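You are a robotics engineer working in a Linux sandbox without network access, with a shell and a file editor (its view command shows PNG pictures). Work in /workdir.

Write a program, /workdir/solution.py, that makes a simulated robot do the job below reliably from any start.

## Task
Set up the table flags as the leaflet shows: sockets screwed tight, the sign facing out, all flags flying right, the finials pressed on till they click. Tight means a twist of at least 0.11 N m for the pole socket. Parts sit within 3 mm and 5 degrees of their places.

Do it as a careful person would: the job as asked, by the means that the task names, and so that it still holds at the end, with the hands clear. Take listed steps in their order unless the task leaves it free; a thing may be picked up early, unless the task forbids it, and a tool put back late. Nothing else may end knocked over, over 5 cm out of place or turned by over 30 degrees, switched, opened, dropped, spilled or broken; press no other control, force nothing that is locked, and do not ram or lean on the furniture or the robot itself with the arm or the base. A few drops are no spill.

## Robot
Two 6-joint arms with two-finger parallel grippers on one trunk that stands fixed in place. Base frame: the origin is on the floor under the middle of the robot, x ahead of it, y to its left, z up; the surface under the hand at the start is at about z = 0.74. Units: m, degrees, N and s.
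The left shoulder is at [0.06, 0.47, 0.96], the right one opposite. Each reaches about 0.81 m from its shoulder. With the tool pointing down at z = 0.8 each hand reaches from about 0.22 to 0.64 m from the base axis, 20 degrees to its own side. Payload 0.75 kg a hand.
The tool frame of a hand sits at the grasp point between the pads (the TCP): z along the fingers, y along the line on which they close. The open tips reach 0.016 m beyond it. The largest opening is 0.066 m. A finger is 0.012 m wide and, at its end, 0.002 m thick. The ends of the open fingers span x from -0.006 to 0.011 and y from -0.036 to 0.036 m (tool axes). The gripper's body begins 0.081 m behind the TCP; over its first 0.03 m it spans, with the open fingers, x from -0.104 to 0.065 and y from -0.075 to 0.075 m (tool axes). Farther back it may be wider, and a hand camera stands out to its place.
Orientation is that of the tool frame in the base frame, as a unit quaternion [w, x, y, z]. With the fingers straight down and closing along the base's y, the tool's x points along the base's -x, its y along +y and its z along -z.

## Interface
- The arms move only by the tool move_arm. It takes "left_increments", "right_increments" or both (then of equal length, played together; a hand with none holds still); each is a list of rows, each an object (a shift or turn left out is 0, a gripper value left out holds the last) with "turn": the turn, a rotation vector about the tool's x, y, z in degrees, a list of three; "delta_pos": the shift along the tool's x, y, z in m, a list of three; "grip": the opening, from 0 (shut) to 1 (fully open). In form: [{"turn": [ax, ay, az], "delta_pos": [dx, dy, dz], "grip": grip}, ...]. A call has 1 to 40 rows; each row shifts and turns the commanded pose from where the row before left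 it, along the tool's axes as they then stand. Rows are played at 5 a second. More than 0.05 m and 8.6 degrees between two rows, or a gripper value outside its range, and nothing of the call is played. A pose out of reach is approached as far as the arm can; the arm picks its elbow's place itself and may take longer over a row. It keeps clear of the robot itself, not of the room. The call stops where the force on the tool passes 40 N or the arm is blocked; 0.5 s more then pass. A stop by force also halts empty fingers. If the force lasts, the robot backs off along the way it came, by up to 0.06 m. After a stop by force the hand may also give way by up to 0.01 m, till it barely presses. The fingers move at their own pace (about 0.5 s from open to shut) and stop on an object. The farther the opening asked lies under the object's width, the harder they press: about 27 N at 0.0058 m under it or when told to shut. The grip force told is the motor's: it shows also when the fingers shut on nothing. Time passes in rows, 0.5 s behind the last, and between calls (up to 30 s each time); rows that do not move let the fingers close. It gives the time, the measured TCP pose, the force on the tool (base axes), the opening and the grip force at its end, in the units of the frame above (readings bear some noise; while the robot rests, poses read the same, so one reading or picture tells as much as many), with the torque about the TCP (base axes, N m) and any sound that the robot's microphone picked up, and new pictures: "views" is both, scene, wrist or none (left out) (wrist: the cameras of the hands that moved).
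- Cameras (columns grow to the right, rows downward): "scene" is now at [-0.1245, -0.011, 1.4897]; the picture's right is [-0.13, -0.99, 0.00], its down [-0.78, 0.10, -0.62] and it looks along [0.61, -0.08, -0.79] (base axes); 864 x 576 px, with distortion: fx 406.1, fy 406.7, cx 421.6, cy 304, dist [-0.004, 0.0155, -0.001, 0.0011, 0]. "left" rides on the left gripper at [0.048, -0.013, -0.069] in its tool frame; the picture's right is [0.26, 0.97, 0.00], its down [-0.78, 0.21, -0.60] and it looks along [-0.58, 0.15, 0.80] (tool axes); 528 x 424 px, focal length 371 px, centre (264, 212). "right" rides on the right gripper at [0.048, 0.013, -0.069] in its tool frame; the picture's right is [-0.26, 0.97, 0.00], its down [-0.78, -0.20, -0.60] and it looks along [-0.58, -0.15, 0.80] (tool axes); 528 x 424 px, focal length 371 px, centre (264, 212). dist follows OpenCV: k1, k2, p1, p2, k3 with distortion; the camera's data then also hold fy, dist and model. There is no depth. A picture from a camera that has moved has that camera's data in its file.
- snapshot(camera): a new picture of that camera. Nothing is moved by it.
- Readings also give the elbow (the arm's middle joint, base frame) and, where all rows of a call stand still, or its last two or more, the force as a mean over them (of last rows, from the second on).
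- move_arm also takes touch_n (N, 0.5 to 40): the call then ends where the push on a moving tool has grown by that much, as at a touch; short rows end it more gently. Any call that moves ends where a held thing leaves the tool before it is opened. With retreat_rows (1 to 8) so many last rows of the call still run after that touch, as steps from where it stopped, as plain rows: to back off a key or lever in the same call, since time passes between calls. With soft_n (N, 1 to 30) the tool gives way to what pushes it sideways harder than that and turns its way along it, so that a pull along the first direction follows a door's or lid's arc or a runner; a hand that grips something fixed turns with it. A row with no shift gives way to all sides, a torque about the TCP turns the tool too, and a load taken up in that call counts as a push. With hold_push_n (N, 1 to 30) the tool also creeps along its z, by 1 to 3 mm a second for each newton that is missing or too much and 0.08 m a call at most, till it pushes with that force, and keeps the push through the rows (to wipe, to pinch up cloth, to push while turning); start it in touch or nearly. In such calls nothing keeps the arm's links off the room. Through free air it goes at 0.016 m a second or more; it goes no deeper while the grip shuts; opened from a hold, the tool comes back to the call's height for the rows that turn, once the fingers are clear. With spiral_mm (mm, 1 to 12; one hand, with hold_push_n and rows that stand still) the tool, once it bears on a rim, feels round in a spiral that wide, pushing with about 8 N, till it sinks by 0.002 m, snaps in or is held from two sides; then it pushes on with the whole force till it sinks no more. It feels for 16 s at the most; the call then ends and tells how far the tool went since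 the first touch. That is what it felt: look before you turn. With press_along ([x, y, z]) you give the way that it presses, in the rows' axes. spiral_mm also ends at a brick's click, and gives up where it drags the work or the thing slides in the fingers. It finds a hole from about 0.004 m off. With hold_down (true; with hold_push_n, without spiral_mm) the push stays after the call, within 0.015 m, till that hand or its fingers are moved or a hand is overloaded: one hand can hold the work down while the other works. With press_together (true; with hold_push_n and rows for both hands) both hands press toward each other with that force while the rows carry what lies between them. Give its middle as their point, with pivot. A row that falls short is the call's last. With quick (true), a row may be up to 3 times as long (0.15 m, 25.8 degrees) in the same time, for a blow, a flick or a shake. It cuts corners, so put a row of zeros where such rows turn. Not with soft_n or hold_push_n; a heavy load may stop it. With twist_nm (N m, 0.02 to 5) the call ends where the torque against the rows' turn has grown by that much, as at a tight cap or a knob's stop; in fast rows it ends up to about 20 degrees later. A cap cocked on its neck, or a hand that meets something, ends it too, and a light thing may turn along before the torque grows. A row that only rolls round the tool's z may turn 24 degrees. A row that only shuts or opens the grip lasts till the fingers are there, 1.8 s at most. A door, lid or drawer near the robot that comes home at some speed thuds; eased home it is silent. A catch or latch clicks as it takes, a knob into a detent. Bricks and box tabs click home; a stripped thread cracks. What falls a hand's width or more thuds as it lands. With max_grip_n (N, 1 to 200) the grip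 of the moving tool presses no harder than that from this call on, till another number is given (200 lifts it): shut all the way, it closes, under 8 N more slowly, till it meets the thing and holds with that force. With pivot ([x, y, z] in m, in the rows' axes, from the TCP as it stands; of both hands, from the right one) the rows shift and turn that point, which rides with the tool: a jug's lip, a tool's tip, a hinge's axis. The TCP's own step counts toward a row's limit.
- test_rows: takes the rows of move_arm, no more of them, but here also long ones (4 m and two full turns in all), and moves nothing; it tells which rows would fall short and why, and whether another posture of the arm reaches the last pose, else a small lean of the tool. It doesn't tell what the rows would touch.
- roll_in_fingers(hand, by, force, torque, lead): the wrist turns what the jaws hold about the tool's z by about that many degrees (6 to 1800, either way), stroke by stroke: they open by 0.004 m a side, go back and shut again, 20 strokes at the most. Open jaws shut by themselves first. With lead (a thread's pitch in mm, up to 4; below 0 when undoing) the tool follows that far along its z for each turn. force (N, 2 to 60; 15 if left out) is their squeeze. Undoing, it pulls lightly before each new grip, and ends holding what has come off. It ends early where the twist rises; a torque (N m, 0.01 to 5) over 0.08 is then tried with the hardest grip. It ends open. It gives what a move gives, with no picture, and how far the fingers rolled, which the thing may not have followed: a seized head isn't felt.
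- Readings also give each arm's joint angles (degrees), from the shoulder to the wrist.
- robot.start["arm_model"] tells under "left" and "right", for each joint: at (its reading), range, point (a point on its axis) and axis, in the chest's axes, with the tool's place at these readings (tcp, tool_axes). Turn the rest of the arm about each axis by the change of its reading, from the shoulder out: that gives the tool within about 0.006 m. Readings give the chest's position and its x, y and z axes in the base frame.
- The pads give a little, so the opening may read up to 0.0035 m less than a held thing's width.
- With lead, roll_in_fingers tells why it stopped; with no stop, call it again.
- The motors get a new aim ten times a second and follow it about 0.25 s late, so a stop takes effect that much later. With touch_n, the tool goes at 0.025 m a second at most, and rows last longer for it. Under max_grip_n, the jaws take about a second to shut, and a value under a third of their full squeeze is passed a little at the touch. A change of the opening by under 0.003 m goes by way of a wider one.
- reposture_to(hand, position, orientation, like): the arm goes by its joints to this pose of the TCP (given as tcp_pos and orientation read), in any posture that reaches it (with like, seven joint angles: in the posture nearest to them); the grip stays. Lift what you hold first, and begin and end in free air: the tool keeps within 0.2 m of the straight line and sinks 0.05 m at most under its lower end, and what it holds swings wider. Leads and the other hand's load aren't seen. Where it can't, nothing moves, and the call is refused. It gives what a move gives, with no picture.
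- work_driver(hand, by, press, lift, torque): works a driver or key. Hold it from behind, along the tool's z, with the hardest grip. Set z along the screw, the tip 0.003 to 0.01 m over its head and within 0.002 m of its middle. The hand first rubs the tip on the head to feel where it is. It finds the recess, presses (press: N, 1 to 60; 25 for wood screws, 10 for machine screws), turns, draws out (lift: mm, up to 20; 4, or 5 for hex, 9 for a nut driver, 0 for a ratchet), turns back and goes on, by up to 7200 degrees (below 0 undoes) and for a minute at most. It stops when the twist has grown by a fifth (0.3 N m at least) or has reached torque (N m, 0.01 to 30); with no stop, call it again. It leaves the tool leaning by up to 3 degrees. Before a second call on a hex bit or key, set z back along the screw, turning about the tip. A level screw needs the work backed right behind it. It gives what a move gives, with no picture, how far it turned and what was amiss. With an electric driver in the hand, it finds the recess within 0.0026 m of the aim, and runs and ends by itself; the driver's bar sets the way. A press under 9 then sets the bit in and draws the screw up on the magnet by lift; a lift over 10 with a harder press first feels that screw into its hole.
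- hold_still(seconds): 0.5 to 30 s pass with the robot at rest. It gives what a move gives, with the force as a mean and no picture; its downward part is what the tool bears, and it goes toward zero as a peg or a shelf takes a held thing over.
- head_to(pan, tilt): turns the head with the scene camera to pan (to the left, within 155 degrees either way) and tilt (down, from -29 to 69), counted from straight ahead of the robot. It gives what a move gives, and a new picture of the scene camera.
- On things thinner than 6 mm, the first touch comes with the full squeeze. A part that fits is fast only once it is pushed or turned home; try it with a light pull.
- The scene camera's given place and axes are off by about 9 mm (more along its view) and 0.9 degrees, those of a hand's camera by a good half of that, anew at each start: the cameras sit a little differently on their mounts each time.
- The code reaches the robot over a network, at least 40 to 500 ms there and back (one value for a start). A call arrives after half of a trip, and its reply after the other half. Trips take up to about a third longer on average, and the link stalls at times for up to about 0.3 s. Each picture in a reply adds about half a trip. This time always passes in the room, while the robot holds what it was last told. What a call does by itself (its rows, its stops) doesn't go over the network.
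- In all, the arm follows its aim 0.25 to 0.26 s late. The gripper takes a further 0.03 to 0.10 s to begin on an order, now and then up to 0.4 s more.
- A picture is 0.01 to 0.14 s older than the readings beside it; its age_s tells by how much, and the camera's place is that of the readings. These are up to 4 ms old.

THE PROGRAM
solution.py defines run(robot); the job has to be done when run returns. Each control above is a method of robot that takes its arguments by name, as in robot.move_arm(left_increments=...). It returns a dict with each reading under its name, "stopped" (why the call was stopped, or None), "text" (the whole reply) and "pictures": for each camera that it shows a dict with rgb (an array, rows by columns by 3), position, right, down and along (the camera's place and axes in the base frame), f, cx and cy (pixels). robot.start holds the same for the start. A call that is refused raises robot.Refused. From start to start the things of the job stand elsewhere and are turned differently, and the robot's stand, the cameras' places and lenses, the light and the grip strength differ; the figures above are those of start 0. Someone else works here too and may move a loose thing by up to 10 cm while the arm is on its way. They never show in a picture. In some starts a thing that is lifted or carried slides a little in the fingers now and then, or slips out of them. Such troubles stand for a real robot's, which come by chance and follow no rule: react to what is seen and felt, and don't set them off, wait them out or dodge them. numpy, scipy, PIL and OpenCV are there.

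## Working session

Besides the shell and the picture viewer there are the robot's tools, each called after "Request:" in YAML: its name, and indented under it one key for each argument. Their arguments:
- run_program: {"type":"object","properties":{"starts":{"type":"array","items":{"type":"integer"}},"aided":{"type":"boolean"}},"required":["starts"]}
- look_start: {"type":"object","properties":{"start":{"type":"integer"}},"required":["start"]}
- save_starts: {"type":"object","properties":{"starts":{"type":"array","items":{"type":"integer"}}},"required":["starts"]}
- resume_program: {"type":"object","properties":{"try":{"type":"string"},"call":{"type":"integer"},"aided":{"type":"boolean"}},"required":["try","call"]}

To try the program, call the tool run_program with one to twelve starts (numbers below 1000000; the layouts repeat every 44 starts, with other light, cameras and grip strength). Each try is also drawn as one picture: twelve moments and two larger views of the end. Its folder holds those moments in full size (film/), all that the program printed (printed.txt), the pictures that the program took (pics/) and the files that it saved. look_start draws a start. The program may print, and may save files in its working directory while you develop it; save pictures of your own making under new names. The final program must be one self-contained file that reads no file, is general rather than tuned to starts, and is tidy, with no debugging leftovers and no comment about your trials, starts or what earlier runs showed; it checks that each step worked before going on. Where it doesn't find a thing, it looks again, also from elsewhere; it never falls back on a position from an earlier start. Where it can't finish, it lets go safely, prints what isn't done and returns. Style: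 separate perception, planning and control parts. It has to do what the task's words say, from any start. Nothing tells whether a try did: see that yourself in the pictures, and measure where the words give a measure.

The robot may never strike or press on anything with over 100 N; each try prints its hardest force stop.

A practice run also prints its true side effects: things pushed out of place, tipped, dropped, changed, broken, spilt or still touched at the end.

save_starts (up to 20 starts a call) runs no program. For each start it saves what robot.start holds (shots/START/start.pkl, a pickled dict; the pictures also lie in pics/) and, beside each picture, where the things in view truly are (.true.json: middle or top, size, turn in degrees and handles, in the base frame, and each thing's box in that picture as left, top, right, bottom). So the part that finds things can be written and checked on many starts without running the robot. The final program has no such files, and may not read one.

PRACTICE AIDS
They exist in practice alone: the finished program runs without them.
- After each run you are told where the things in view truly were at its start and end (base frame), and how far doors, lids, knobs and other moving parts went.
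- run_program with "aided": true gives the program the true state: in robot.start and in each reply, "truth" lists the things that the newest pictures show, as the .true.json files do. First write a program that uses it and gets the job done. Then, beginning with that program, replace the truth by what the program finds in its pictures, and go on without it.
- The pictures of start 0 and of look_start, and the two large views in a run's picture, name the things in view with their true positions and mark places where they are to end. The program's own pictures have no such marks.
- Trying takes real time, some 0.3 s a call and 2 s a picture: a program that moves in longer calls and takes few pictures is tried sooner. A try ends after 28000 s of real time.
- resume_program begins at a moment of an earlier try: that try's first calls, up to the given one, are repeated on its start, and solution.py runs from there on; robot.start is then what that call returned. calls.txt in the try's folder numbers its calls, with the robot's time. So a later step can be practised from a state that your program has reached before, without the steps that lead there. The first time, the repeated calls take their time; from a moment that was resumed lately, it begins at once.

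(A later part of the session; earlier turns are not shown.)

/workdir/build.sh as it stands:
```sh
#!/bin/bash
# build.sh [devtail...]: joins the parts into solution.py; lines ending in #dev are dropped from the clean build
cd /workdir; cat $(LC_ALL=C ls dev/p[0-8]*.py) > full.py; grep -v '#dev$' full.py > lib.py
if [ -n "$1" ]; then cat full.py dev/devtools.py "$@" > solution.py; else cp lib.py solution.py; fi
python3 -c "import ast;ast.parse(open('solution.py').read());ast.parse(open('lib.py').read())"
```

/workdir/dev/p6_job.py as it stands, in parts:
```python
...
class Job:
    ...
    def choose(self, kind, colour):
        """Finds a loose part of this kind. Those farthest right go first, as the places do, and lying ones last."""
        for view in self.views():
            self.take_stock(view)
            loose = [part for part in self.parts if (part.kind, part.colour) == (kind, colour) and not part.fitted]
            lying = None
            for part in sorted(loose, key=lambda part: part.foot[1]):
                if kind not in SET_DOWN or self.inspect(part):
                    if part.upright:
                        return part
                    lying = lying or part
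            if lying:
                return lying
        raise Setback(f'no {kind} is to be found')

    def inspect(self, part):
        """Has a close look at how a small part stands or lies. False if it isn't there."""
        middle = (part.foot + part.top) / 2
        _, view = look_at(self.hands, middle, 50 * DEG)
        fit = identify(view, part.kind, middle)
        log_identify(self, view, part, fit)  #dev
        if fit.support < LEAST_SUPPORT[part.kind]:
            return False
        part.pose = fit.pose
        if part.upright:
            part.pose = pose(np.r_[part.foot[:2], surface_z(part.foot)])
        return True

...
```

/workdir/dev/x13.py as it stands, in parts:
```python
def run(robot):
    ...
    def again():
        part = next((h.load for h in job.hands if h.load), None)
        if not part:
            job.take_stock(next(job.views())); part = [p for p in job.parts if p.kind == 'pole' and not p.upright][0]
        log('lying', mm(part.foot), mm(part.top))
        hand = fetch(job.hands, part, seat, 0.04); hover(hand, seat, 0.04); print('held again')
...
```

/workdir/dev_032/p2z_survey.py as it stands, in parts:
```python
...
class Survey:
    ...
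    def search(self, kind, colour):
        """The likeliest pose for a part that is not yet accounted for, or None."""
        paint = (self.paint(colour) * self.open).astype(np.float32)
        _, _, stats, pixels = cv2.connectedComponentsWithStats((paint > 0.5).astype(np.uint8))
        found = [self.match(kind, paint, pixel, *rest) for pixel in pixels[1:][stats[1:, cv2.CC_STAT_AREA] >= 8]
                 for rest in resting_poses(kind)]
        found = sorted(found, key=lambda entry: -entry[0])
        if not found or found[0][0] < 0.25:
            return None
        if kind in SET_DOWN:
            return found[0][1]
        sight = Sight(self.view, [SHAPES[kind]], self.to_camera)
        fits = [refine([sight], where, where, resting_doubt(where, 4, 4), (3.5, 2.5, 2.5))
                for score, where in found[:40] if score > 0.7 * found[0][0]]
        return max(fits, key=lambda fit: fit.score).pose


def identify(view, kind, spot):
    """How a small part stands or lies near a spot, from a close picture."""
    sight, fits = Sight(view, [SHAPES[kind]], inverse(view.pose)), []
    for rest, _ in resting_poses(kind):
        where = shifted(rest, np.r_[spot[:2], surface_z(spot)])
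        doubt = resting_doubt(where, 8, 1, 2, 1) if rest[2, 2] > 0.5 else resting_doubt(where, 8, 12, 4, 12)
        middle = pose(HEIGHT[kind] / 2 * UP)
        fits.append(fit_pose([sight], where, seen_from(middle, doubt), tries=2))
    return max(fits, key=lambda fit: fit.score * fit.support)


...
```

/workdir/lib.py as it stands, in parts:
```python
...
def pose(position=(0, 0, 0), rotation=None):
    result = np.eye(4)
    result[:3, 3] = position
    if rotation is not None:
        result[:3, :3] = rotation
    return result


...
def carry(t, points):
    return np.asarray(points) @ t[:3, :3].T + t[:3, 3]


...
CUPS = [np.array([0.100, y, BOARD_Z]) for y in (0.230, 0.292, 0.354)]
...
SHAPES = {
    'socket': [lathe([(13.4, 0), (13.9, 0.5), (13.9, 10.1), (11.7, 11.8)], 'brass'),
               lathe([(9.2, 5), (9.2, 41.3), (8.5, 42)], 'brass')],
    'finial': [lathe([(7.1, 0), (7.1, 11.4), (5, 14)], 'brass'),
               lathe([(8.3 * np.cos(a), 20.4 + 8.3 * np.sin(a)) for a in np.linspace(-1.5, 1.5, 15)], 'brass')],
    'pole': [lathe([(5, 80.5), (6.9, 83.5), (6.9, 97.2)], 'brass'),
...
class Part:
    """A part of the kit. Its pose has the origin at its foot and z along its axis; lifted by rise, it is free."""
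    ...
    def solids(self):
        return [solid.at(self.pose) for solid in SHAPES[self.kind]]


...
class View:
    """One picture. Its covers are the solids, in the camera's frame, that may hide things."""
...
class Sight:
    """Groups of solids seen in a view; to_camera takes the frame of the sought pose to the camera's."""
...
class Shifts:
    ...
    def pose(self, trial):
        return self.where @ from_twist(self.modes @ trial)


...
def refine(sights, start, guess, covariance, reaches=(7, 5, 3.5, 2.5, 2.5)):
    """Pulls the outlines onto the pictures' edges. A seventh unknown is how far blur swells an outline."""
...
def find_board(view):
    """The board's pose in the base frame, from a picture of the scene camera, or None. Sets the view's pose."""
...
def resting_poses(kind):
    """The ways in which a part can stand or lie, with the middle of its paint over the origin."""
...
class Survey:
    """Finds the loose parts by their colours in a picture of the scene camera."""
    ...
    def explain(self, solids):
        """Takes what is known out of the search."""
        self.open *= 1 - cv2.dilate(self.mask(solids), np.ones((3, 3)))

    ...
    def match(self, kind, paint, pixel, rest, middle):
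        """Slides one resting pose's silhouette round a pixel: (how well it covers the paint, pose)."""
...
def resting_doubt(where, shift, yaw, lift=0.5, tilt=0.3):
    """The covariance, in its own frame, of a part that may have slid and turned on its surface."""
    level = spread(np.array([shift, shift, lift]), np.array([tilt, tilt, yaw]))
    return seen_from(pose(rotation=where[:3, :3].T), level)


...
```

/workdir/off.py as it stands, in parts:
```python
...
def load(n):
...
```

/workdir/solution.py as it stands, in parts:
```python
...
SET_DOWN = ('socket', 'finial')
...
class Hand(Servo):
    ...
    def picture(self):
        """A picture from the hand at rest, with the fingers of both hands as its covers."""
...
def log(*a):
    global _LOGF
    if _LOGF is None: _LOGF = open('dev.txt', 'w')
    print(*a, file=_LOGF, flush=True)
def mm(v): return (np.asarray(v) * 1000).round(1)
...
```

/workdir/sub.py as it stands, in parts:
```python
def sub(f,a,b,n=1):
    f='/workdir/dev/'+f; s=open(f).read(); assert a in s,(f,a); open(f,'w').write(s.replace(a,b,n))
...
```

View /workdir/v/a.png

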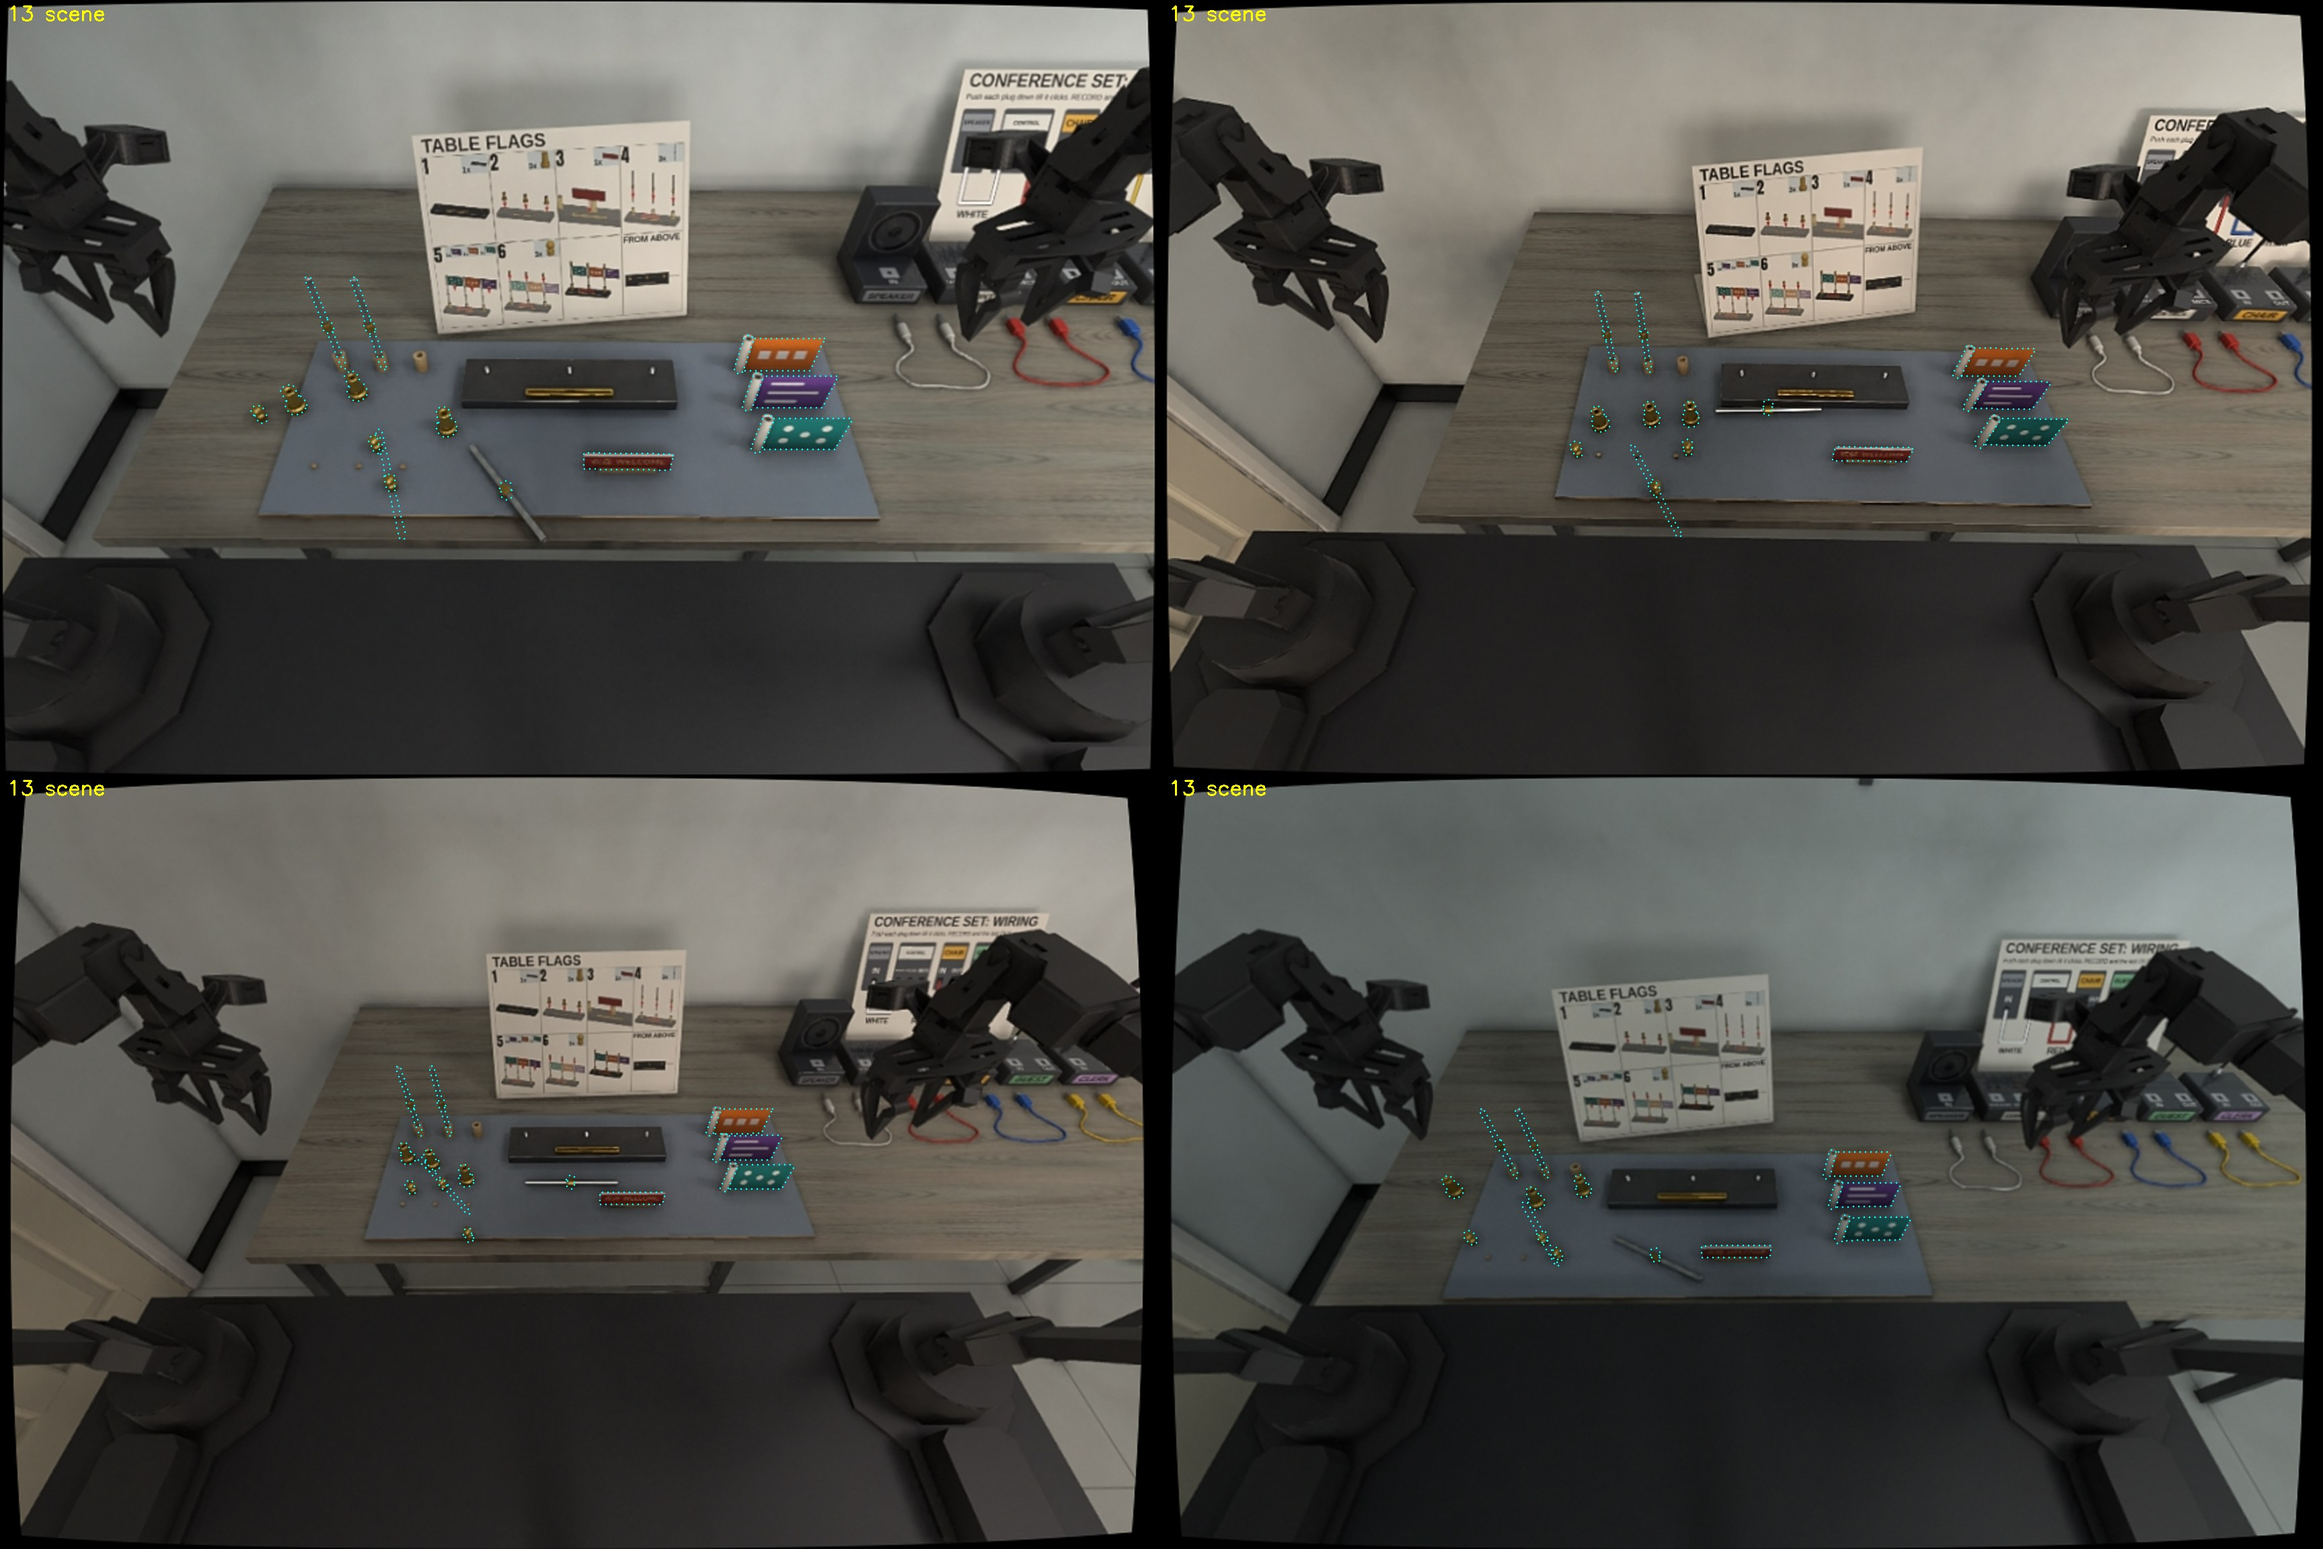

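```bash
cd /workdir && cat dev/p2_perception.py; cat off.py
```

```text
# ======================================================================================
# Perception
# ======================================================================================

EDGE_BIAS = 0.3


def yellowness(colour):
    return (colour[..., 0] + colour[..., 1] - 2 * colour[..., 2]) / (colour.sum(-1) + 30)


def lightness(colour):
    return np.log(colour.sum(-1) + 30)


def saturation(colour):
    return np.ptp(colour, axis=-1) / (colour.max(-1) + 20)


# A tone is stronger in a piece than round it; a shade only tells what the piece itself looks like.
TONES = {
    'brass': lambda colour: 2 * yellowness(colour),
    'red': lambda colour: 2 * (colour[..., 0] - colour[..., 1]) / (colour.sum(-1) + 30),
    'wood': lambda colour: 4 * yellowness(colour),
    'board': lambda colour: -6 * yellowness(colour),
    'bright': lightness,
    'dark': lambda colour: -lightness(colour),
}
SHADES = {
    'any': lambda colour: 1.0,
    'pale': lambda colour: (0.42 - saturation(colour)) / 0.15,
    'dyed': lambda colour: (saturation(colour) - 0.10) / 0.12,
}


def contrast(tone, inside, outside):
    """From 0 to 1: how much two colours look like a piece of this tone and its surround."""
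    if tone in TONES:
        return np.clip((TONES[tone](inside) - TONES[tone](outside)) / 0.35, 0, 1)
    return np.clip(np.linalg.norm(inside - outside, axis=-1) / 35, 0, 1) * np.clip(SHADES[tone](inside), 0, 1)


class View:
    """One picture. Its covers are the solids, in the camera's frame, that may hide things."""

    def __init__(self, picture):
        self.rgb = np.asarray(picture['rgb'])
        self.focal = np.array([picture['f'], picture.get('fy', picture['f'])])
        self.centre = np.array([picture['cx'], picture['cy']]) - 0.5
        if np.any(picture.get('dist', 0)):
            lens = np.array([[self.focal[0], 0, self.centre[0]], [0, self.focal[1], self.centre[1]], [0, 0, 1]])
            self.rgb = cv2.undistort(self.rgb, lens, np.asarray(picture['dist'], float))
        self.smooth = cv2.GaussianBlur(self.rgb.astype(np.float32), (0, 0), 0.7)
        self.size = np.array(self.rgb.shape[1::-1])
        u, _, v = np.linalg.svd(np.c_[picture['right'], picture['down'], picture['along']])
        self.told = pose(picture['position'], u @ v)
        self.pose = self.told
        self.covers = []

    def behind(self, solids):
        """The same picture with these solids among its covers."""
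        view = copy(self)
        view.covers = self.covers + [solid.at(inverse(self.pose)) for solid in solids]
        return view

    def pixels(self, points):
        return points[..., :2] / points[..., 2:] * self.focal + self.centre

    def colours(self, pixels):
        pixels = pixels.astype(np.float32)
        return cv2.remap(self.smooth, pixels[..., 0], pixels[..., 1], cv2.INTER_LINEAR,
                         borderMode=cv2.BORDER_REPLICATE)

    def on_level(self, pixels, z):
        """Where the rays through the pixels meet the level plane at height z."""
        flat = (np.asarray(pixels) - self.centre) / self.focal
        rays = np.concatenate([flat, np.ones(flat.shape[:-1] + (1,))], -1) @ self.pose[:3, :3].T
        return self.pose[:3, 3] + rays * ((z - self.pose[2, 3]) / np.minimum(rays[..., 2:], -1e-6))

    def hull(self, points, near=0.012):
        """The corners of a convex piece's silhouette, in the camera's frame."""
        front = points[:, 2] > near
        if not front.any():
            return points[:0]
        if not front.all():
            a, b = points[front][:, None], points[~front][None]
            cut = a + (b - a) * (a[..., 2:] - near) / (a[..., 2:] - b[..., 2:])
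            points = np.concatenate([points[front], cut.reshape(-1, 3)])
        return points[cv2.convexHull(self.pixels(points).astype(np.float32), returnPoints=False)[:, 0]]

    @staticmethod
    def hidden(points, covers, margin):
        result = np.zeros(len(points), bool)
        for cover in covers:
            slope = points @ cover.planes[:, :3].T
            crossing = (margin - cover.planes[:, 3]) / np.where(slope == 0, 1e-12, slope)
            enter = np.where(slope < 0, crossing, 0).max(1, initial=0)
            result |= enter < np.where(slope >= 0, crossing, 1).min(1, initial=1)
        return result

    def outline(self, solids, to_camera, step=3.0):
        """Visible points along the silhouettes: (tone, points, outward normals) for each. Like tones merge."""
        hulls = [self.hull(carry(to_camera, solid.points)) for solid in solids]
        rims = []
        for corners in hulls:
            pixels = self.pixels(corners)
            sides = np.roll(pixels, -1, 0) - pixels
            lengths = np.linalg.norm(sides, axis=1) + 1e-9
            rims.append((pixels, np.c_[sides[:, 1], -sides[:, 0]] / lengths[:, None], lengths))
        result = []
        for k, (corners, (_, normals, lengths)) in enumerate(zip(hulls, rims)):
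            if len(corners) < 3:
                continue
            ends = np.r_[0, np.cumsum(lengths)]
            along = np.arange(step / 2, ends[-1], step)
            side = np.searchsorted(ends, along) - 1
            a, b = corners[side], np.roll(corners, -1, 0)[side]
            share = ((along - ends[side]) / lengths[side])[:, None]
            points = a + (b - a) * share * a[:, 2:] / (share * a[:, 2:] + (1 - share) * b[:, 2:])
            pixels = self.pixels(points)
            keep = ((pixels > 4) & (pixels < self.size - 5)).all(1) & (points[:, 2] > 0.02)
            points, pixels, normals = points[keep], pixels[keep], normals[side[keep]]
            unlike = [solid.at(to_camera) for solid in solids if solid.tone != solids[k].tone]
            keep = ~(self.hidden(points, self.covers, 0.0008) | self.hidden(points, unlike, -0.0003))
            for j, (others, outward, _) in enumerate(rims):
                if j != k and len(others) >= 3 and solids[j].tone == solids[k].tone:
                    keep &= ((pixels + normals) @ outward.T - (others * outward).sum(1)).max(1) > 0
            if keep.any():
                result.append((solids[k].tone, points[keep], normals[keep]))
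        return result

    def find_edges(self, tone, pixels, normals, reach):
        """For each outline point, the offset along its normal to the likeliest edge, and its weight."""
        steps = np.arange(-reach - 2, reach + 2.01, 0.5)
        line = pixels[:, None] + steps[:, None] * normals[:, None]
        aside = np.c_[-normals[:, 1], normals[:, 0]][:, None]
        colour = sum(self.colours(line + k * aside) for k in (-1, 0, 1)) / 3
        slope = np.linalg.norm(colour[:, 5:-3] - colour[:, 3:-5], axis=-1)
        peak = np.zeros(slope.shape, bool)
        peak[:, 1:-1] = (slope[:, 1:-1] >= slope[:, :-2]) & (slope[:, 1:-1] > slope[:, 2:])
        weight = peak * contrast(tone, colour[:, :-8], colour[:, 8:]) * slope / (slope + 6)
        steps = steps[4:-4]
        best = np.clip((weight * np.exp(-0.8 * (steps / reach) ** 2)).argmax(1), 1, len(steps) - 2)
        row = np.arange(len(pixels))
        before, at, after = (slope[row, best + k] for k in (-1, 0, 1))
        fine = np.clip(0.5 * (before - after) / (before - 2 * at + after - 1e-9), -1, 1)
        return steps[best] + 0.5 * fine, weight[row, best]

    def motion(self, points):
        """Pixel shift of each point for a twist in the camera's frame: n x 2 x 6."""
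        rows = np.zeros((len(points), 2, 3))
        rows[:, 0, 0], rows[:, 1, 1] = self.focal
        rows[:, :, 2] = -self.focal * points[:, :2] / points[:, 2:]
        rows /= points[:, 2, None, None]
        return np.concatenate([rows, np.cross(points[:, None], rows)], -1)


@dataclass
class Fit:
    """A fitted pose, its covariance in its own frame, and the share of the outline that edges bear out."""
    pose: np.ndarray
    covariance: np.ndarray
    support: float = 0.0
    points: int = 0
    score: float = -np.inf

    @property
    def good(self):
        return self.support > 0.35 and self.points >= 12


@dataclass
class Sight:
    """Groups of solids seen in a view; to_camera takes the frame of the sought pose to the camera's."""
    view: View
    groups: list
    to_camera: np.ndarray

    def outlines(self, where, step=3.0):
        return [piece for solids in self.groups for piece in self.view.outline(solids, self.to_camera @ where, step)]


def sight_of(view, kind, guess, to_camera):
    """What is best to be seen of a part: the sign's white rim is often lost against the leaflet."""
    if kind != 'sign':
        return Sight(view, [SHAPES[kind]], to_camera)
    from_front = inverse(to_camera @ guess)[0, 3] < -0.05
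    return Sight(view.behind(SLOT_RIM), [SIGN_FACE if from_front else SHAPES[kind]], to_camera)


def emphasis(count):
    """Long outlines must not outvote short ones, since their errors are not independent."""
    return min(1.0, np.sqrt(50 / count))


class Shifts:
    """Rates small changes of a pose quickly, by shifting its outline over the picture.

    A change is counted in standard deviations along modes, from the one that shows least to the one that shows most.
    """

    def __init__(self, sight, where, covariance, step):
        self.view, self.where, self.pieces = sight.view, where, sight.outlines(where, step)
        self.step, self.modes, self.across = step, np.linalg.cholesky(covariance), np.zeros((1, 6))
        if self.pieces:
            points, normals = (np.concatenate([piece[k] for piece in self.pieces]) for k in (1, 2))
            shift = self.view.motion(points) @ adjoint(sight.to_camera @ where) @ self.modes
            across = np.einsum('ni,nij->nj', normals, shift)
            axes = np.linalg.eigh(across.T @ across)[1]
            self.shift, self.across, self.modes = shift @ axes, across @ axes, self.modes @ axes

    def rate(self, trials, width):
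        score, first = np.zeros(len(trials)), 0
        for tone, part, outward in self.pieces:
            pick = np.unique(np.linspace(0, len(part) - 1, int(240 / self.step)).astype(int))
            moved = self.view.pixels(part[pick]) + np.einsum('nij,kj->kni', self.shift[first + pick], trials)
            inside, outside = (self.view.colours(moved + side * width * outward[pick]) for side in (-1, 1))
            count = len(part) * self.step / 3
            score += contrast(tone, inside, outside).mean(1) * count * emphasis(count)
            first += len(part)
        return score

    def pose(self, trial):
        return self.where @ from_twist(self.modes @ trial)


def likely_poses(sight, guess, covariance, count):
    """Coarse search: shifts the outline over the picture as far as the covariance allows."""
    shifts = Shifts(sight, guess, covariance, step=6.0)
    size = np.sqrt(np.mean(shifts.across ** 2, axis=0))
    axes = [np.linspace(-3, 3, 2 * min(int(s * 1.2), most) + 1) if s > 0.85 and most else [0.0]
            for s, most in zip(size, (0, 0, 1, 3, 14, 16))]
    trials = np.array(list(product(*axes)))
    trials = trials[np.linalg.norm(trials, axis=1) < 3.6]
    score, found = shifts.rate(trials, 2.5) - 0.6 * (trials ** 2).sum(1), []
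    while len(found) < count and np.isfinite(score).any():
        best = trials[score.argmax()]
        found.append(shifts.pose(best))
        score[(((trials - best) * size) ** 2).sum(1) < 25] = -np.inf
    return found


def other_poses(sight, where, covariance):
    """Where else the outline fits well, along each mode; a few short edges are easily matched wrongly."""
    shifts, found = Shifts(sight, where, covariance, step=3.0), []
    for mode, size in zip(np.eye(6), np.percentile(np.abs(shifts.across), 97, axis=0)):
        pixels = np.arange(-25, 25.1, 0.7)
        pixels = pixels[(np.abs(pixels) < 4.5 * size) & (np.abs(pixels) > 1.8)]
        if len(pixels):
            trials = np.r_[0, pixels / size][:, None] * mode
            score = shifts.rate(trials, 1.5)
            peaks = [k for k in range(2, len(score) - 1) if score[k - 1] < score[k] >= score[k + 1]]
            found += [(score[k] / (score[0] + 1), shifts.pose(trials[k])) for k in peaks]
    return [where for share, where in sorted(found, key=lambda entry: -entry[0])[:4] if share > 0.75]


def refine(sights, start, guess, covariance, reaches=(7, 5, 3.5, 2.5, 2.5)):
    """Pulls the outlines onto the pictures' edges. A seventh unknown is how far blur swells an outline."""
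    prior, where = block_diag(np.linalg.inv(covariance), 1 / EDGE_BIAS ** 2), start
    for reach in reaches:
        rows, offsets, weights, shares = [], [], [], []
        for sight in sights:
            to_camera = adjoint(sight.to_camera @ where)
            for tone, points, normals in sight.outlines(where):
                offset, weight = sight.view.find_edges(tone, sight.view.pixels(points), normals, reach)
                motion = np.einsum('ni,nij->nj', normals, sight.view.motion(points)) @ to_camera
                rows.append(np.c_[motion, np.ones(len(points))])
                offsets.append(offset)
                weights.append(weight)
                shares.append(np.full(len(points), emphasis(len(points))))
        if not rows:
            return Fit(guess, covariance)
        rows, offsets, weights, shares = map(np.concatenate, (rows, offsets, weights, shares))
        away, step = np.r_[to_twist(inverse(guess) @ where), 0], np.zeros(7)
        for _ in range(4):
            left = offsets - rows @ step
            trust = weights * shares / (1 + (left / (0.3 * reach)) ** 2) ** 2 / (0.35 * reach) ** 2
            information = rows.T @ (rows * trust[:, None]) + prior
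            step = np.linalg.solve(information, rows.T @ (trust * offsets) - prior @ away)
        where = where @ from_twist(step[:6])
    agree = np.minimum(weights / 0.35, 1) * np.exp(-0.5 * (offsets - rows @ step) ** 2)
    score = agree @ shares - 0.5 * (away + step) @ prior @ (away + step)
    return Fit(where, np.linalg.inv(information)[:6, :6], agree @ shares / shares.sum(), len(agree), score)


def fit_pose(sights, guess, covariance, tries=3, slides=()):
    """The pose near the guess at which the solids best explain the pictures. It is also tried shifted by the slides."""
    def best(fits):
        return max(fits, key=lambda fit: fit.score)

    fit = best(refine(sights, start, guess, covariance) for start in likely_poses(sights[0], guess, covariance, tries))
    fit = best([fit] + [refine(sights, fit.pose @ pose(slide), guess, covariance) for slide in slides])
    for _ in range(2):
        others = other_poses(sights[0], fit.pose, covariance)
        last, fit = fit, best([fit] + [refine(sights, start, guess, covariance, (3.5, 2.5, 2.5)) for start in others])
        if fit.score < last.score + 2:
            break
    return fit
from lib import *
import pickle, json
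np.set_printoptions(precision=3, suppress=True, linewidth=200)
NAMES = {'pole socket': 'socket', 'ball finial': 'finial', 'flag pole': 'pole', 'welcome sign': 'sign', 'teal flag': 'flag', 'orange flag': 'flag', 'purple flag': 'flag'}
class FR: pass
def load(n):
    r = FR(); r.start = pickle.load(open(f'/workdir/shots/{n}/start.pkl','rb'))
    T = json.load(open(f'/workdir/shots/{n}/pics/000_scene.true.json'))['things']
    B = np.array([t for t in T if t['name'] == 'flag board'][0]['centre']) * [1, 1, 0]
    parts = []
    for t in T:
        k = NAMES.get(t['name'])
        if k:
            p = np.array(t['centre']) - B; p[2] = t['foot_top_z'][0]
            if k == 'flag': p[1] = -0.265
            parts.append(Part(k, pose(p), t['name'].split()[0]))
    L, R = (Hand(r, s, pose(-B), parts) for s in ('left', 'right'))
    L.other, R.other = R, L
    return r, B, parts, L, R, T
def heading(h, p):
    d = p - carry(h.calibration.base, h.linkage.shoulder); return np.arctan2(d[1], d[0])
import lib as _lib
def ck(path):
    class U(pickle.Unpickler):
        def persistent_load(self, n): return None if n in ('ROBOT','REPLY') else getattr(_lib, n)
    calls, B, k, job = U(open('/workdir/runs/' + path, 'rb')).load()
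    return job, B
def plays(run):
    f=open(f'/workdir/runs/{run}/plays.pkl','rb'); out=[]
    while True:
        try: out.append(pickle.load(f))
        except EOFError: return out
```

```bash
cd /workdir && for s in 0 1 2 6 9 27; do ls runs/033_start$s/pics | grep scene.png | tr '\n' ' '; echo; done; cat runs/033_start1/pics/108_scene.json | head -c 900; cat dev/devtools.py
```

```text
000_scene.png 001_scene.png 011_scene.png 050_scene.png 077_scene.png 078_scene.png 079_scene.png 080_scene.png 090_scene.png 
000_scene.png 001_scene.png 011_scene.png 050_scene.png 077_scene.png 087_scene.png 097_scene.png 098_scene.png 108_scene.png 
000_scene.png 001_scene.png 010_scene.png 049_scene.png 075_scene.png 
000_scene.png 001_scene.png 011_scene.png 050_scene.png 079_scene.png 089_scene.png 099_scene.png 
000_scene.png 001_scene.png 011_scene.png 051_scene.png 079_scene.png 089_scene.png 099_scene.png 108_scene.png 109_scene.png 
000_scene.png 001_scene.png 011_scene.png 050_scene.png 076_scene.png 086_scene.png 096_scene.png 097_scene.png 106_scene.png 
{"position": [-0.124, 0.0, 1.4894], "right": [0.0005, -1.0, 0.0], "down": [-0.7882, -0.0004, -0.6154], "along": [0.6154, 0.0003, -0.7882], "f": 468.0, "cx": 421.6, "cy": 304.0, "fy": 468.6, "dist": [-0.004, 0.0155, -0.001, 0.0011, 0], "model": "radial", "age_s": 0.111}

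# ---------------- development only ----------------
import os, pickle, time
np.set_printoptions(precision=4, suppress=True, linewidth=200)
_LOGF = None
def log(*a):
    global _LOGF
    if _LOGF is None: _LOGF = open('dev.txt', 'w')
    print(*a, file=_LOGF, flush=True)
def mm(v): return (np.asarray(v) * 1000).round(1)
def dg(v): return (np.asarray(v) / DEG).round(1)
_N = [0]
_TIMES = open('times.txt', 'w')
def show(view, items=(), name=''):
    im = cv2.resize(view.rgb, None, fx=2, fy=2, interpolation=cv2.INTER_CUBIC)
    for groups, M, col in items:
        for g in groups:
            for _, pts, _ in view.outline(g, M, 4):
                for u in view.pixels(pts): cv2.circle(im, (int(u[0] * 2 + 1), int(u[1] * 2 + 1)), 1, col, -1)
    _N[0] += 1
    os.makedirs('dbg', exist_ok=True)
    if view.size[0] < 600: im = im[::-1, ::-1].copy()
    cv2.putText(im, f'{_N[0]} {name}', (10, 30), 0, 1, (255, 255, 0), 2)
    cv2.imwrite(f'dbg/{_N[0]:03d}_{name}.jpg', im[..., ::-1], [cv2.IMWRITE_JPEG_QUALITY, 88])
def extra(r):
    return ' | '.join(l for l in r['text'].split('\n') if l and not l.startswith(('time_s', 'left_', 'right_', 'chest', 'head pan', 'left joints allow', 'right joints allow', 'pictures')))
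class Spy:
    def __init__(self, robot): self._r = robot; self.calls = 0; self.last = robot.start; self.B = None
    def __getattr__(self, n):
        f = getattr(self._r, n)
        if not callable(f) or isinstance(f, type): return f
        def g(**k):
            t0 = time.time(); r = f(**k); self.calls += 1; print(self.calls, n, '%.2f' % (time.time() - t0), '%.1f' % (r.get('time_s', 0) - self.last.get('time_s', 0)), len(r.get('pictures') or {}), '%.1f' % time.process_time(), file=_TIMES, flush=True); self.last = r if 'time_s' in r else self.last
            if 'truth' in r and r.get('pictures'): self.truth = r['truth']
            e = extra(r)
            if e: log(f'   [call {self.calls} t={r.get("time_s")}] {e[:300]}')
            return r
        return g
NAMES = {'pole socket': 'socket', 'ball finial': 'finial', 'flag pole': 'pole', 'welcome sign': 'sign', 'teal flag': 'flag', 'orange flag': 'flag', 'purple flag': 'flag'}
def truth_near(spy, kind, p):
    c = [t for t in getattr(spy, 'truth', []) if NAMES.get(t['name']) == kind]
    if not c: return None
    t = min(c, key=lambda t: np.linalg.norm(np.array(t['centre']) - spy.B - p))
    return "%s %d %d" % (mm(np.array(t["centre"]) - spy.B).astype(int), t["yaw"], t["tilt"])
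def checkpoint(name, robot, *things):
    hands = [t for t in things if isinstance(t, Hand)]
    keep = [(h.robot, h.reply) for h in hands]
    for h in hands: h.robot = h.reply = None
    import copyreg, io
    class P(pickle.Pickler):
        def persistent_id(self, o): return o.__name__ if isinstance(o, type) and o.__name__ in globals() and o.__module__ == Hand.__module__ else None
    with open(f'ck_{name}.pkl', 'wb') as f: P(f).dump((robot.calls, robot.B, things))
    for h, k in zip(hands, keep): h.robot, h.reply = k
    log('CHECKPOINT', name, 'call', robot.calls)
def restore(path, robot):
    class U(pickle.Unpickler):
        def persistent_load(self, n): return globals()[n]
    calls, B, things = U(open('/workdir/runs/' + path, 'rb')).load()
    robot = Spy(robot); robot.calls = calls; robot.B = B
    for h in things:
        if isinstance(h, Hand): h.robot = robot; h.read(robot.start)
    return (robot,) + tuple(things)
```

```bash
cd /workdir && ./build.sh >/dev/null; cat > t.py <<'EOF'
from off import *
import time, glob, sys
from PIL import Image
import lib
def search(self, kind, colour):
    paint = (self.paint(colour) * self.open).astype(np.float32)
    _, _, stats, pixels = cv2.connectedComponentsWithStats((paint > 0.5).astype(np.uint8))
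    found = [self.match(kind, paint, pixel, *rest) for pixel in pixels[1:][stats[1:, cv2.CC_STAT_AREA] >= (8 if kind != 'pole' else 4)]
             for rest in resting_poses(kind)]
    found = sorted(found, key=lambda entry: -entry[0])
    sight = Sight(self.view, [SHAPES[kind]], self.to_camera)
    fits = [(refine([sight], where, where, resting_doubt(where, 4, 4), (3.5, 2.5, 2.5)), score)
            for score, where in found[:400] if score > 0.2]
    fits.sort(key=lambda f: -f[0].score)
    print(len(fits), 'top colour %.2f' % found[0][0])
    for f, s in fits[:4]: print('   %.1f sup %.2f col %.2f' % (f.score, f.support, s), (carry(f.pose, [0,0,.09])*1000).round(), f.pose[:3,2].round(2))
for s in (0,1,2,6,9,27):
  for p in sorted(glob.glob(f'runs/033_start{s}/pics/*_scene.png'))[4:6]:
    d = json.load(open(p[:-4] + '.json')); d['rgb'] = np.array(Image.open(p).convert('RGB'))
    v = View(d); find_board(v); S = Survey(v)
    for c in CUPS[1:]: S.explain(Part('pole', pose(c)).solids())
    t = time.time(); print(p); search(S, 'pole', 'brass'); print('   t %.1f' % (time.time() - t))
EOF
python3 t.py; grep -h "T \[" runs/033_start{0,1,2,6,9,27}/dev.txt | grep " 90$" | cut -c1-150 | head -20
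```

```text
runs/033_start0/pics/077_scene.png
296 top colour 0.80
   36.7 sup 0.67 col 0.66 [ 11.  81. 756.] [0.02 1.   0.  ]
   36.3 sup 0.65 col 0.66 [ 11.  80. 756.] [-0.02 -1.   -0.  ]
   36.0 sup 0.62 col 0.61 [ 12.  79. 756.] [ 0.18 -0.98  0.  ]
   35.9 sup 0.63 col 0.65 [ 11.  81. 756.] [-0.16  0.99 -0.  ]
   t 1.1
runs/033_start0/pics/078_scene.png
296 top colour 0.78
   35.7 sup 0.64 col 0.67 [ 10.  80. 756.] [-0.01 -1.   -0.  ]
   34.9 sup 0.64 col 0.65 [ 10.  82. 756.] [-0.01  1.   -0.  ]
   34.5 sup 0.61 col 0.62 [ 12.  81. 756.] [-0.17  0.99 -0.  ]
   34.4 sup 0.59 col 0.61 [ 12.  79. 756.] [ 0.17 -0.99 -0.  ]
   t 1.0
runs/033_start1/pics/077_scene.png
259 top colour 0.86
   57.2 sup 0.94 col 0.51 [-123.   86.  756.] [ 0.8  0.6 -0. ]
   56.4 sup 0.92 col 0.52 [-122.   86.  756.] [-0.8 -0.6 -0. ]
   30.3 sup 0.49 col 0.52 [-125.   86.  756.] [ 0.86  0.51 -0.  ]
   29.7 sup 0.48 col 0.50 [-123.   85.  756.] [-0.86 -0.51 -0.  ]
   t 0.9
runs/033_start1/pics/087_scene.png
259 top colour 0.86
   57.3 sup 0.94 col 0.51 [-123.   86.  756.] [ 0.8  0.6 -0. ]
   56.5 sup 0.92 col 0.52 [-122.   86.  756.] [-0.8 -0.6 -0. ]
   30.7 sup 0.50 col 0.52 [-125.   86.  756.] [ 0.86  0.51 -0.  ]
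   30.0 sup 0.48 col 0.50 [-123.   85.  756.] [-0.86 -0.51 -0.  ]
   t 0.9
runs/033_start2/pics/075_scene.png
259 top colour 0.79
   37.9 sup 0.75 col 0.43 [-87.  62. 756.] [ 0.47  0.88 -0.  ]
   37.4 sup 0.74 col 0.41 [-87.  61. 756.] [-0.47 -0.88 -0.  ]
   30.9 sup 0.57 col 0.43 [-89.  62. 756.] [-0.37 -0.93 -0.  ]
   30.2 sup 0.59 col 0.43 [-90.  63. 756.] [ 0.35  0.94 -0.  ]
   t 0.9
runs/033_start6/pics/079_scene.png
259 top colour 0.77
   46.1 sup 0.95 col 0.60 [-38.  34. 756.] [ 0.01  1.   -0.  ]
   45.4 sup 0.94 col 0.60 [-38.  33. 756.] [-0.01 -1.   -0.  ]
   31.9 sup 0.67 col 0.53 [-37.  33. 756.] [-0.14 -0.99  0.  ]
   30.4 sup 0.56 col 0.54 [-160.  217.  756.] [0.01 1.   0.  ]
   t 0.8
runs/033_start6/pics/089_scene.png
259 top colour 0.78
   42.3 sup 0.88 col 0.62 [-37.  33. 756.] [-0. -1. -0.]
   41.2 sup 0.85 col 0.62 [-37.  33. 756.] [0. 1. 0.]
   31.2 sup 0.65 col 0.53 [-36.  35. 756.] [-0.12  0.99  0.  ]
   30.6 sup 0.63 col 0.53 [-39.  35. 756.] [ 0.13  0.99 -0.  ]
   t 0.8
runs/033_start9/pics/079_scene.png
259 top colour 0.78
   54.9 sup 0.91 col 0.61 [-39.  32. 756.] [-0.01 -1.   -0.  ]
   53.9 sup 0.91 col 0.62 [-39.  33. 756.] [ 0.01  1.   -0.  ]
   33.3 sup 0.54 col 0.61 [-37.  35. 756.] [-0.12  0.99  0.  ]
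   33.1 sup 0.54 col 0.63 [-37.  32. 756.] [-0.14 -0.99  0.  ]
   t 0.9
runs/033_start9/pics/089_scene.png
259 top colour 0.78
   54.9 sup 0.91 col 0.61 [-39.  32. 756.] [-0.01 -1.   -0.  ]
   53.8 sup 0.91 col 0.62 [-39.  33. 756.] [ 0.01  1.   -0.  ]
   33.8 sup 0.55 col 0.61 [-37.  35. 756.] [-0.12  0.99  0.  ]
   32.5 sup 0.53 col 0.64 [-37.  32. 756.] [-0.14 -0.99  0.  ]
   t 0.9
runs/033_start27/pics/076_scene.png
259 top colour 0.78
   46.6 sup 0.84 col 0.54 [-84.  42. 756.] [-0.48 -0.88  0.  ]
   46.3 sup 0.82 col 0.51 [-84.  44. 756.] [ 0.48  0.88 -0.  ]
   35.6 sup 0.64 col 0.51 [-86.  45. 756.] [-0.37 -0.93 -0.  ]
   32.9 sup 0.59 col 0.54 [-85.  44. 756.] [0.37 0.93 0.  ]
   t 0.9
runs/033_start27/pics/086_scene.png
260 top colour 0.78
   46.4 sup 0.83 col 0.49 [-84.  44. 756.] [ 0.48  0.88 -0.  ]
   44.4 sup 0.80 col 0.51 [-83.  44. 756.] [-0.48 -0.88 -0.  ]
   35.3 sup 0.63 col 0.51 [-86.  45. 756.] [-0.37 -0.93 -0.  ]
   33.6 sup 0.60 col 0.53 [-85.  44. 756.] [0.37 0.93 0.  ]
   t 0.9
    find pole 0.18/192 moved [-6.7 -5.2 -0.1] c [-152.7  250.2  756.1] tilt 89.8 T [  9  79 756] -178 90
    find pole 0.21/267 moved [-6.3 -1.  -0.4] c [-117.   238.8  753.4] tilt 91.3 T [-126   84  756] -53 90
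    find pole 0.12/125 moved [ 0.8 -0.   0.2] c [-111.7  242.8  755.9] tilt 90.1 T [-126   84  756] -53 90
    find pole 0.15/134 moved [-8.1  4.1 -1.5] c [-121.6  248.2  755.8] tilt 89.1 T [-126   84  756] -53 90
    find pole 0.17/182 moved [-12.2  -3.1   3.8] c [-123.3  236.8  757.2] tilt 91.6 T [-126   84  756] -53 90
    find pole 0.81/270 moved [-6.4  0.9 -1.8] c [-44.5  33.5 754.4] tilt 89.9 T [-37  32 756] 179 90
    find pole 0.77/305 moved [ 1.  -1.7 -1.7] c [-43.4  31.9 754. ] tilt 89.0 T [-37  32 756] 179 90
r look 20 c89 sup 0.74/53 inn [ 1.2  0.7 -0.6] 0.2 held 0.71/91 pad [-10.7   0.2  54.3] c [-42.1  32.6 785. ] tilt 83.8 T [-37  32 788] 178 90
    find pole 0.17/193 moved [-5.8 -6.1  3.8] c [-107.3  206.5  758. ] tilt 91.1 T [-38  32 756] 0 90
    find pole 0.15/186 moved [-8.  -9.5  2. ] c [-132.7  277.9  756.6] tilt 90.8 T [-86  43 756] -29 90
    find pole 0.19/186 moved [ -1.1 -14.1  -4. ] c [-131.1  277.9  754.9] tilt 88.1 T [-86  43 756] -29 90
    find pole 0.13/188 moved [-6.6 -7.9  2.8] c [-129.7  278.9  757.1] tilt 91.1 T [-86  43 756] -29 90
```

```bash
cd /workdir && cat > t.py <<'EOF'
from sub import *
sub('p2z_survey.py', """        fits = [refine([sight], where, where, resting_doubt(where, 4, 4), (3.5, 2.5, 2.5))
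                for score, where in found[:40] if score > 0.7 * found[0][0]]
        return max(fits, key=lambda fit: fit.score).pose
""", """        count, share = (300, 0.3) if kind == 'pole' else (40, 0.7)
        fits = [refine([sight], where, where, resting_doubt(where, 4, 4), (3.5, 2.5, 2.5))
                for score, where in found[:count] if score > share * found[0][0]]
        best = max(fits, key=lambda fit: fit.score)
        return best.pose if kind != 'pole' or best.support > 0.5 else None
""")
sub('p6_job.py', """                if kind not in SET_DOWN or self.inspect(part):""", """                if part.upright and kind not in SET_DOWN or self.inspect(part):""")
sub('p6_job.py', '''"""Has a close look at how a small part stands or lies. False if it isn't there."""''', '''"""Has a close look at how a round part stands or lies. False if it isn't there."""''')
sub('p2z_survey.py', '''"""How a small part stands or lies near a spot, from a close picture."""''', '''"""How a round part stands or lies near a spot, from a close picture."""''')
sub('x13.py', """        log('lying', mm(part.foot), mm(part.top))""", """        if not any(h.load for h in job.hands): job.inspect(part)
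        log('lying', mm(part.foot), mm(part.top))""")
EOF
python3 t.py && ./build.sh dev/xbase.py dev/x13.py && grep -n "def " solution.py | awk -F'def ' '{print $2}' | cut -d'(' -f1 | sort | uniq -d
```

```text
__init__
find
find_mount
fit_pose
follow
free
joints
look
persistent_id
persistent_load
play
pose
run
spheres
steps
take_in
tool
```

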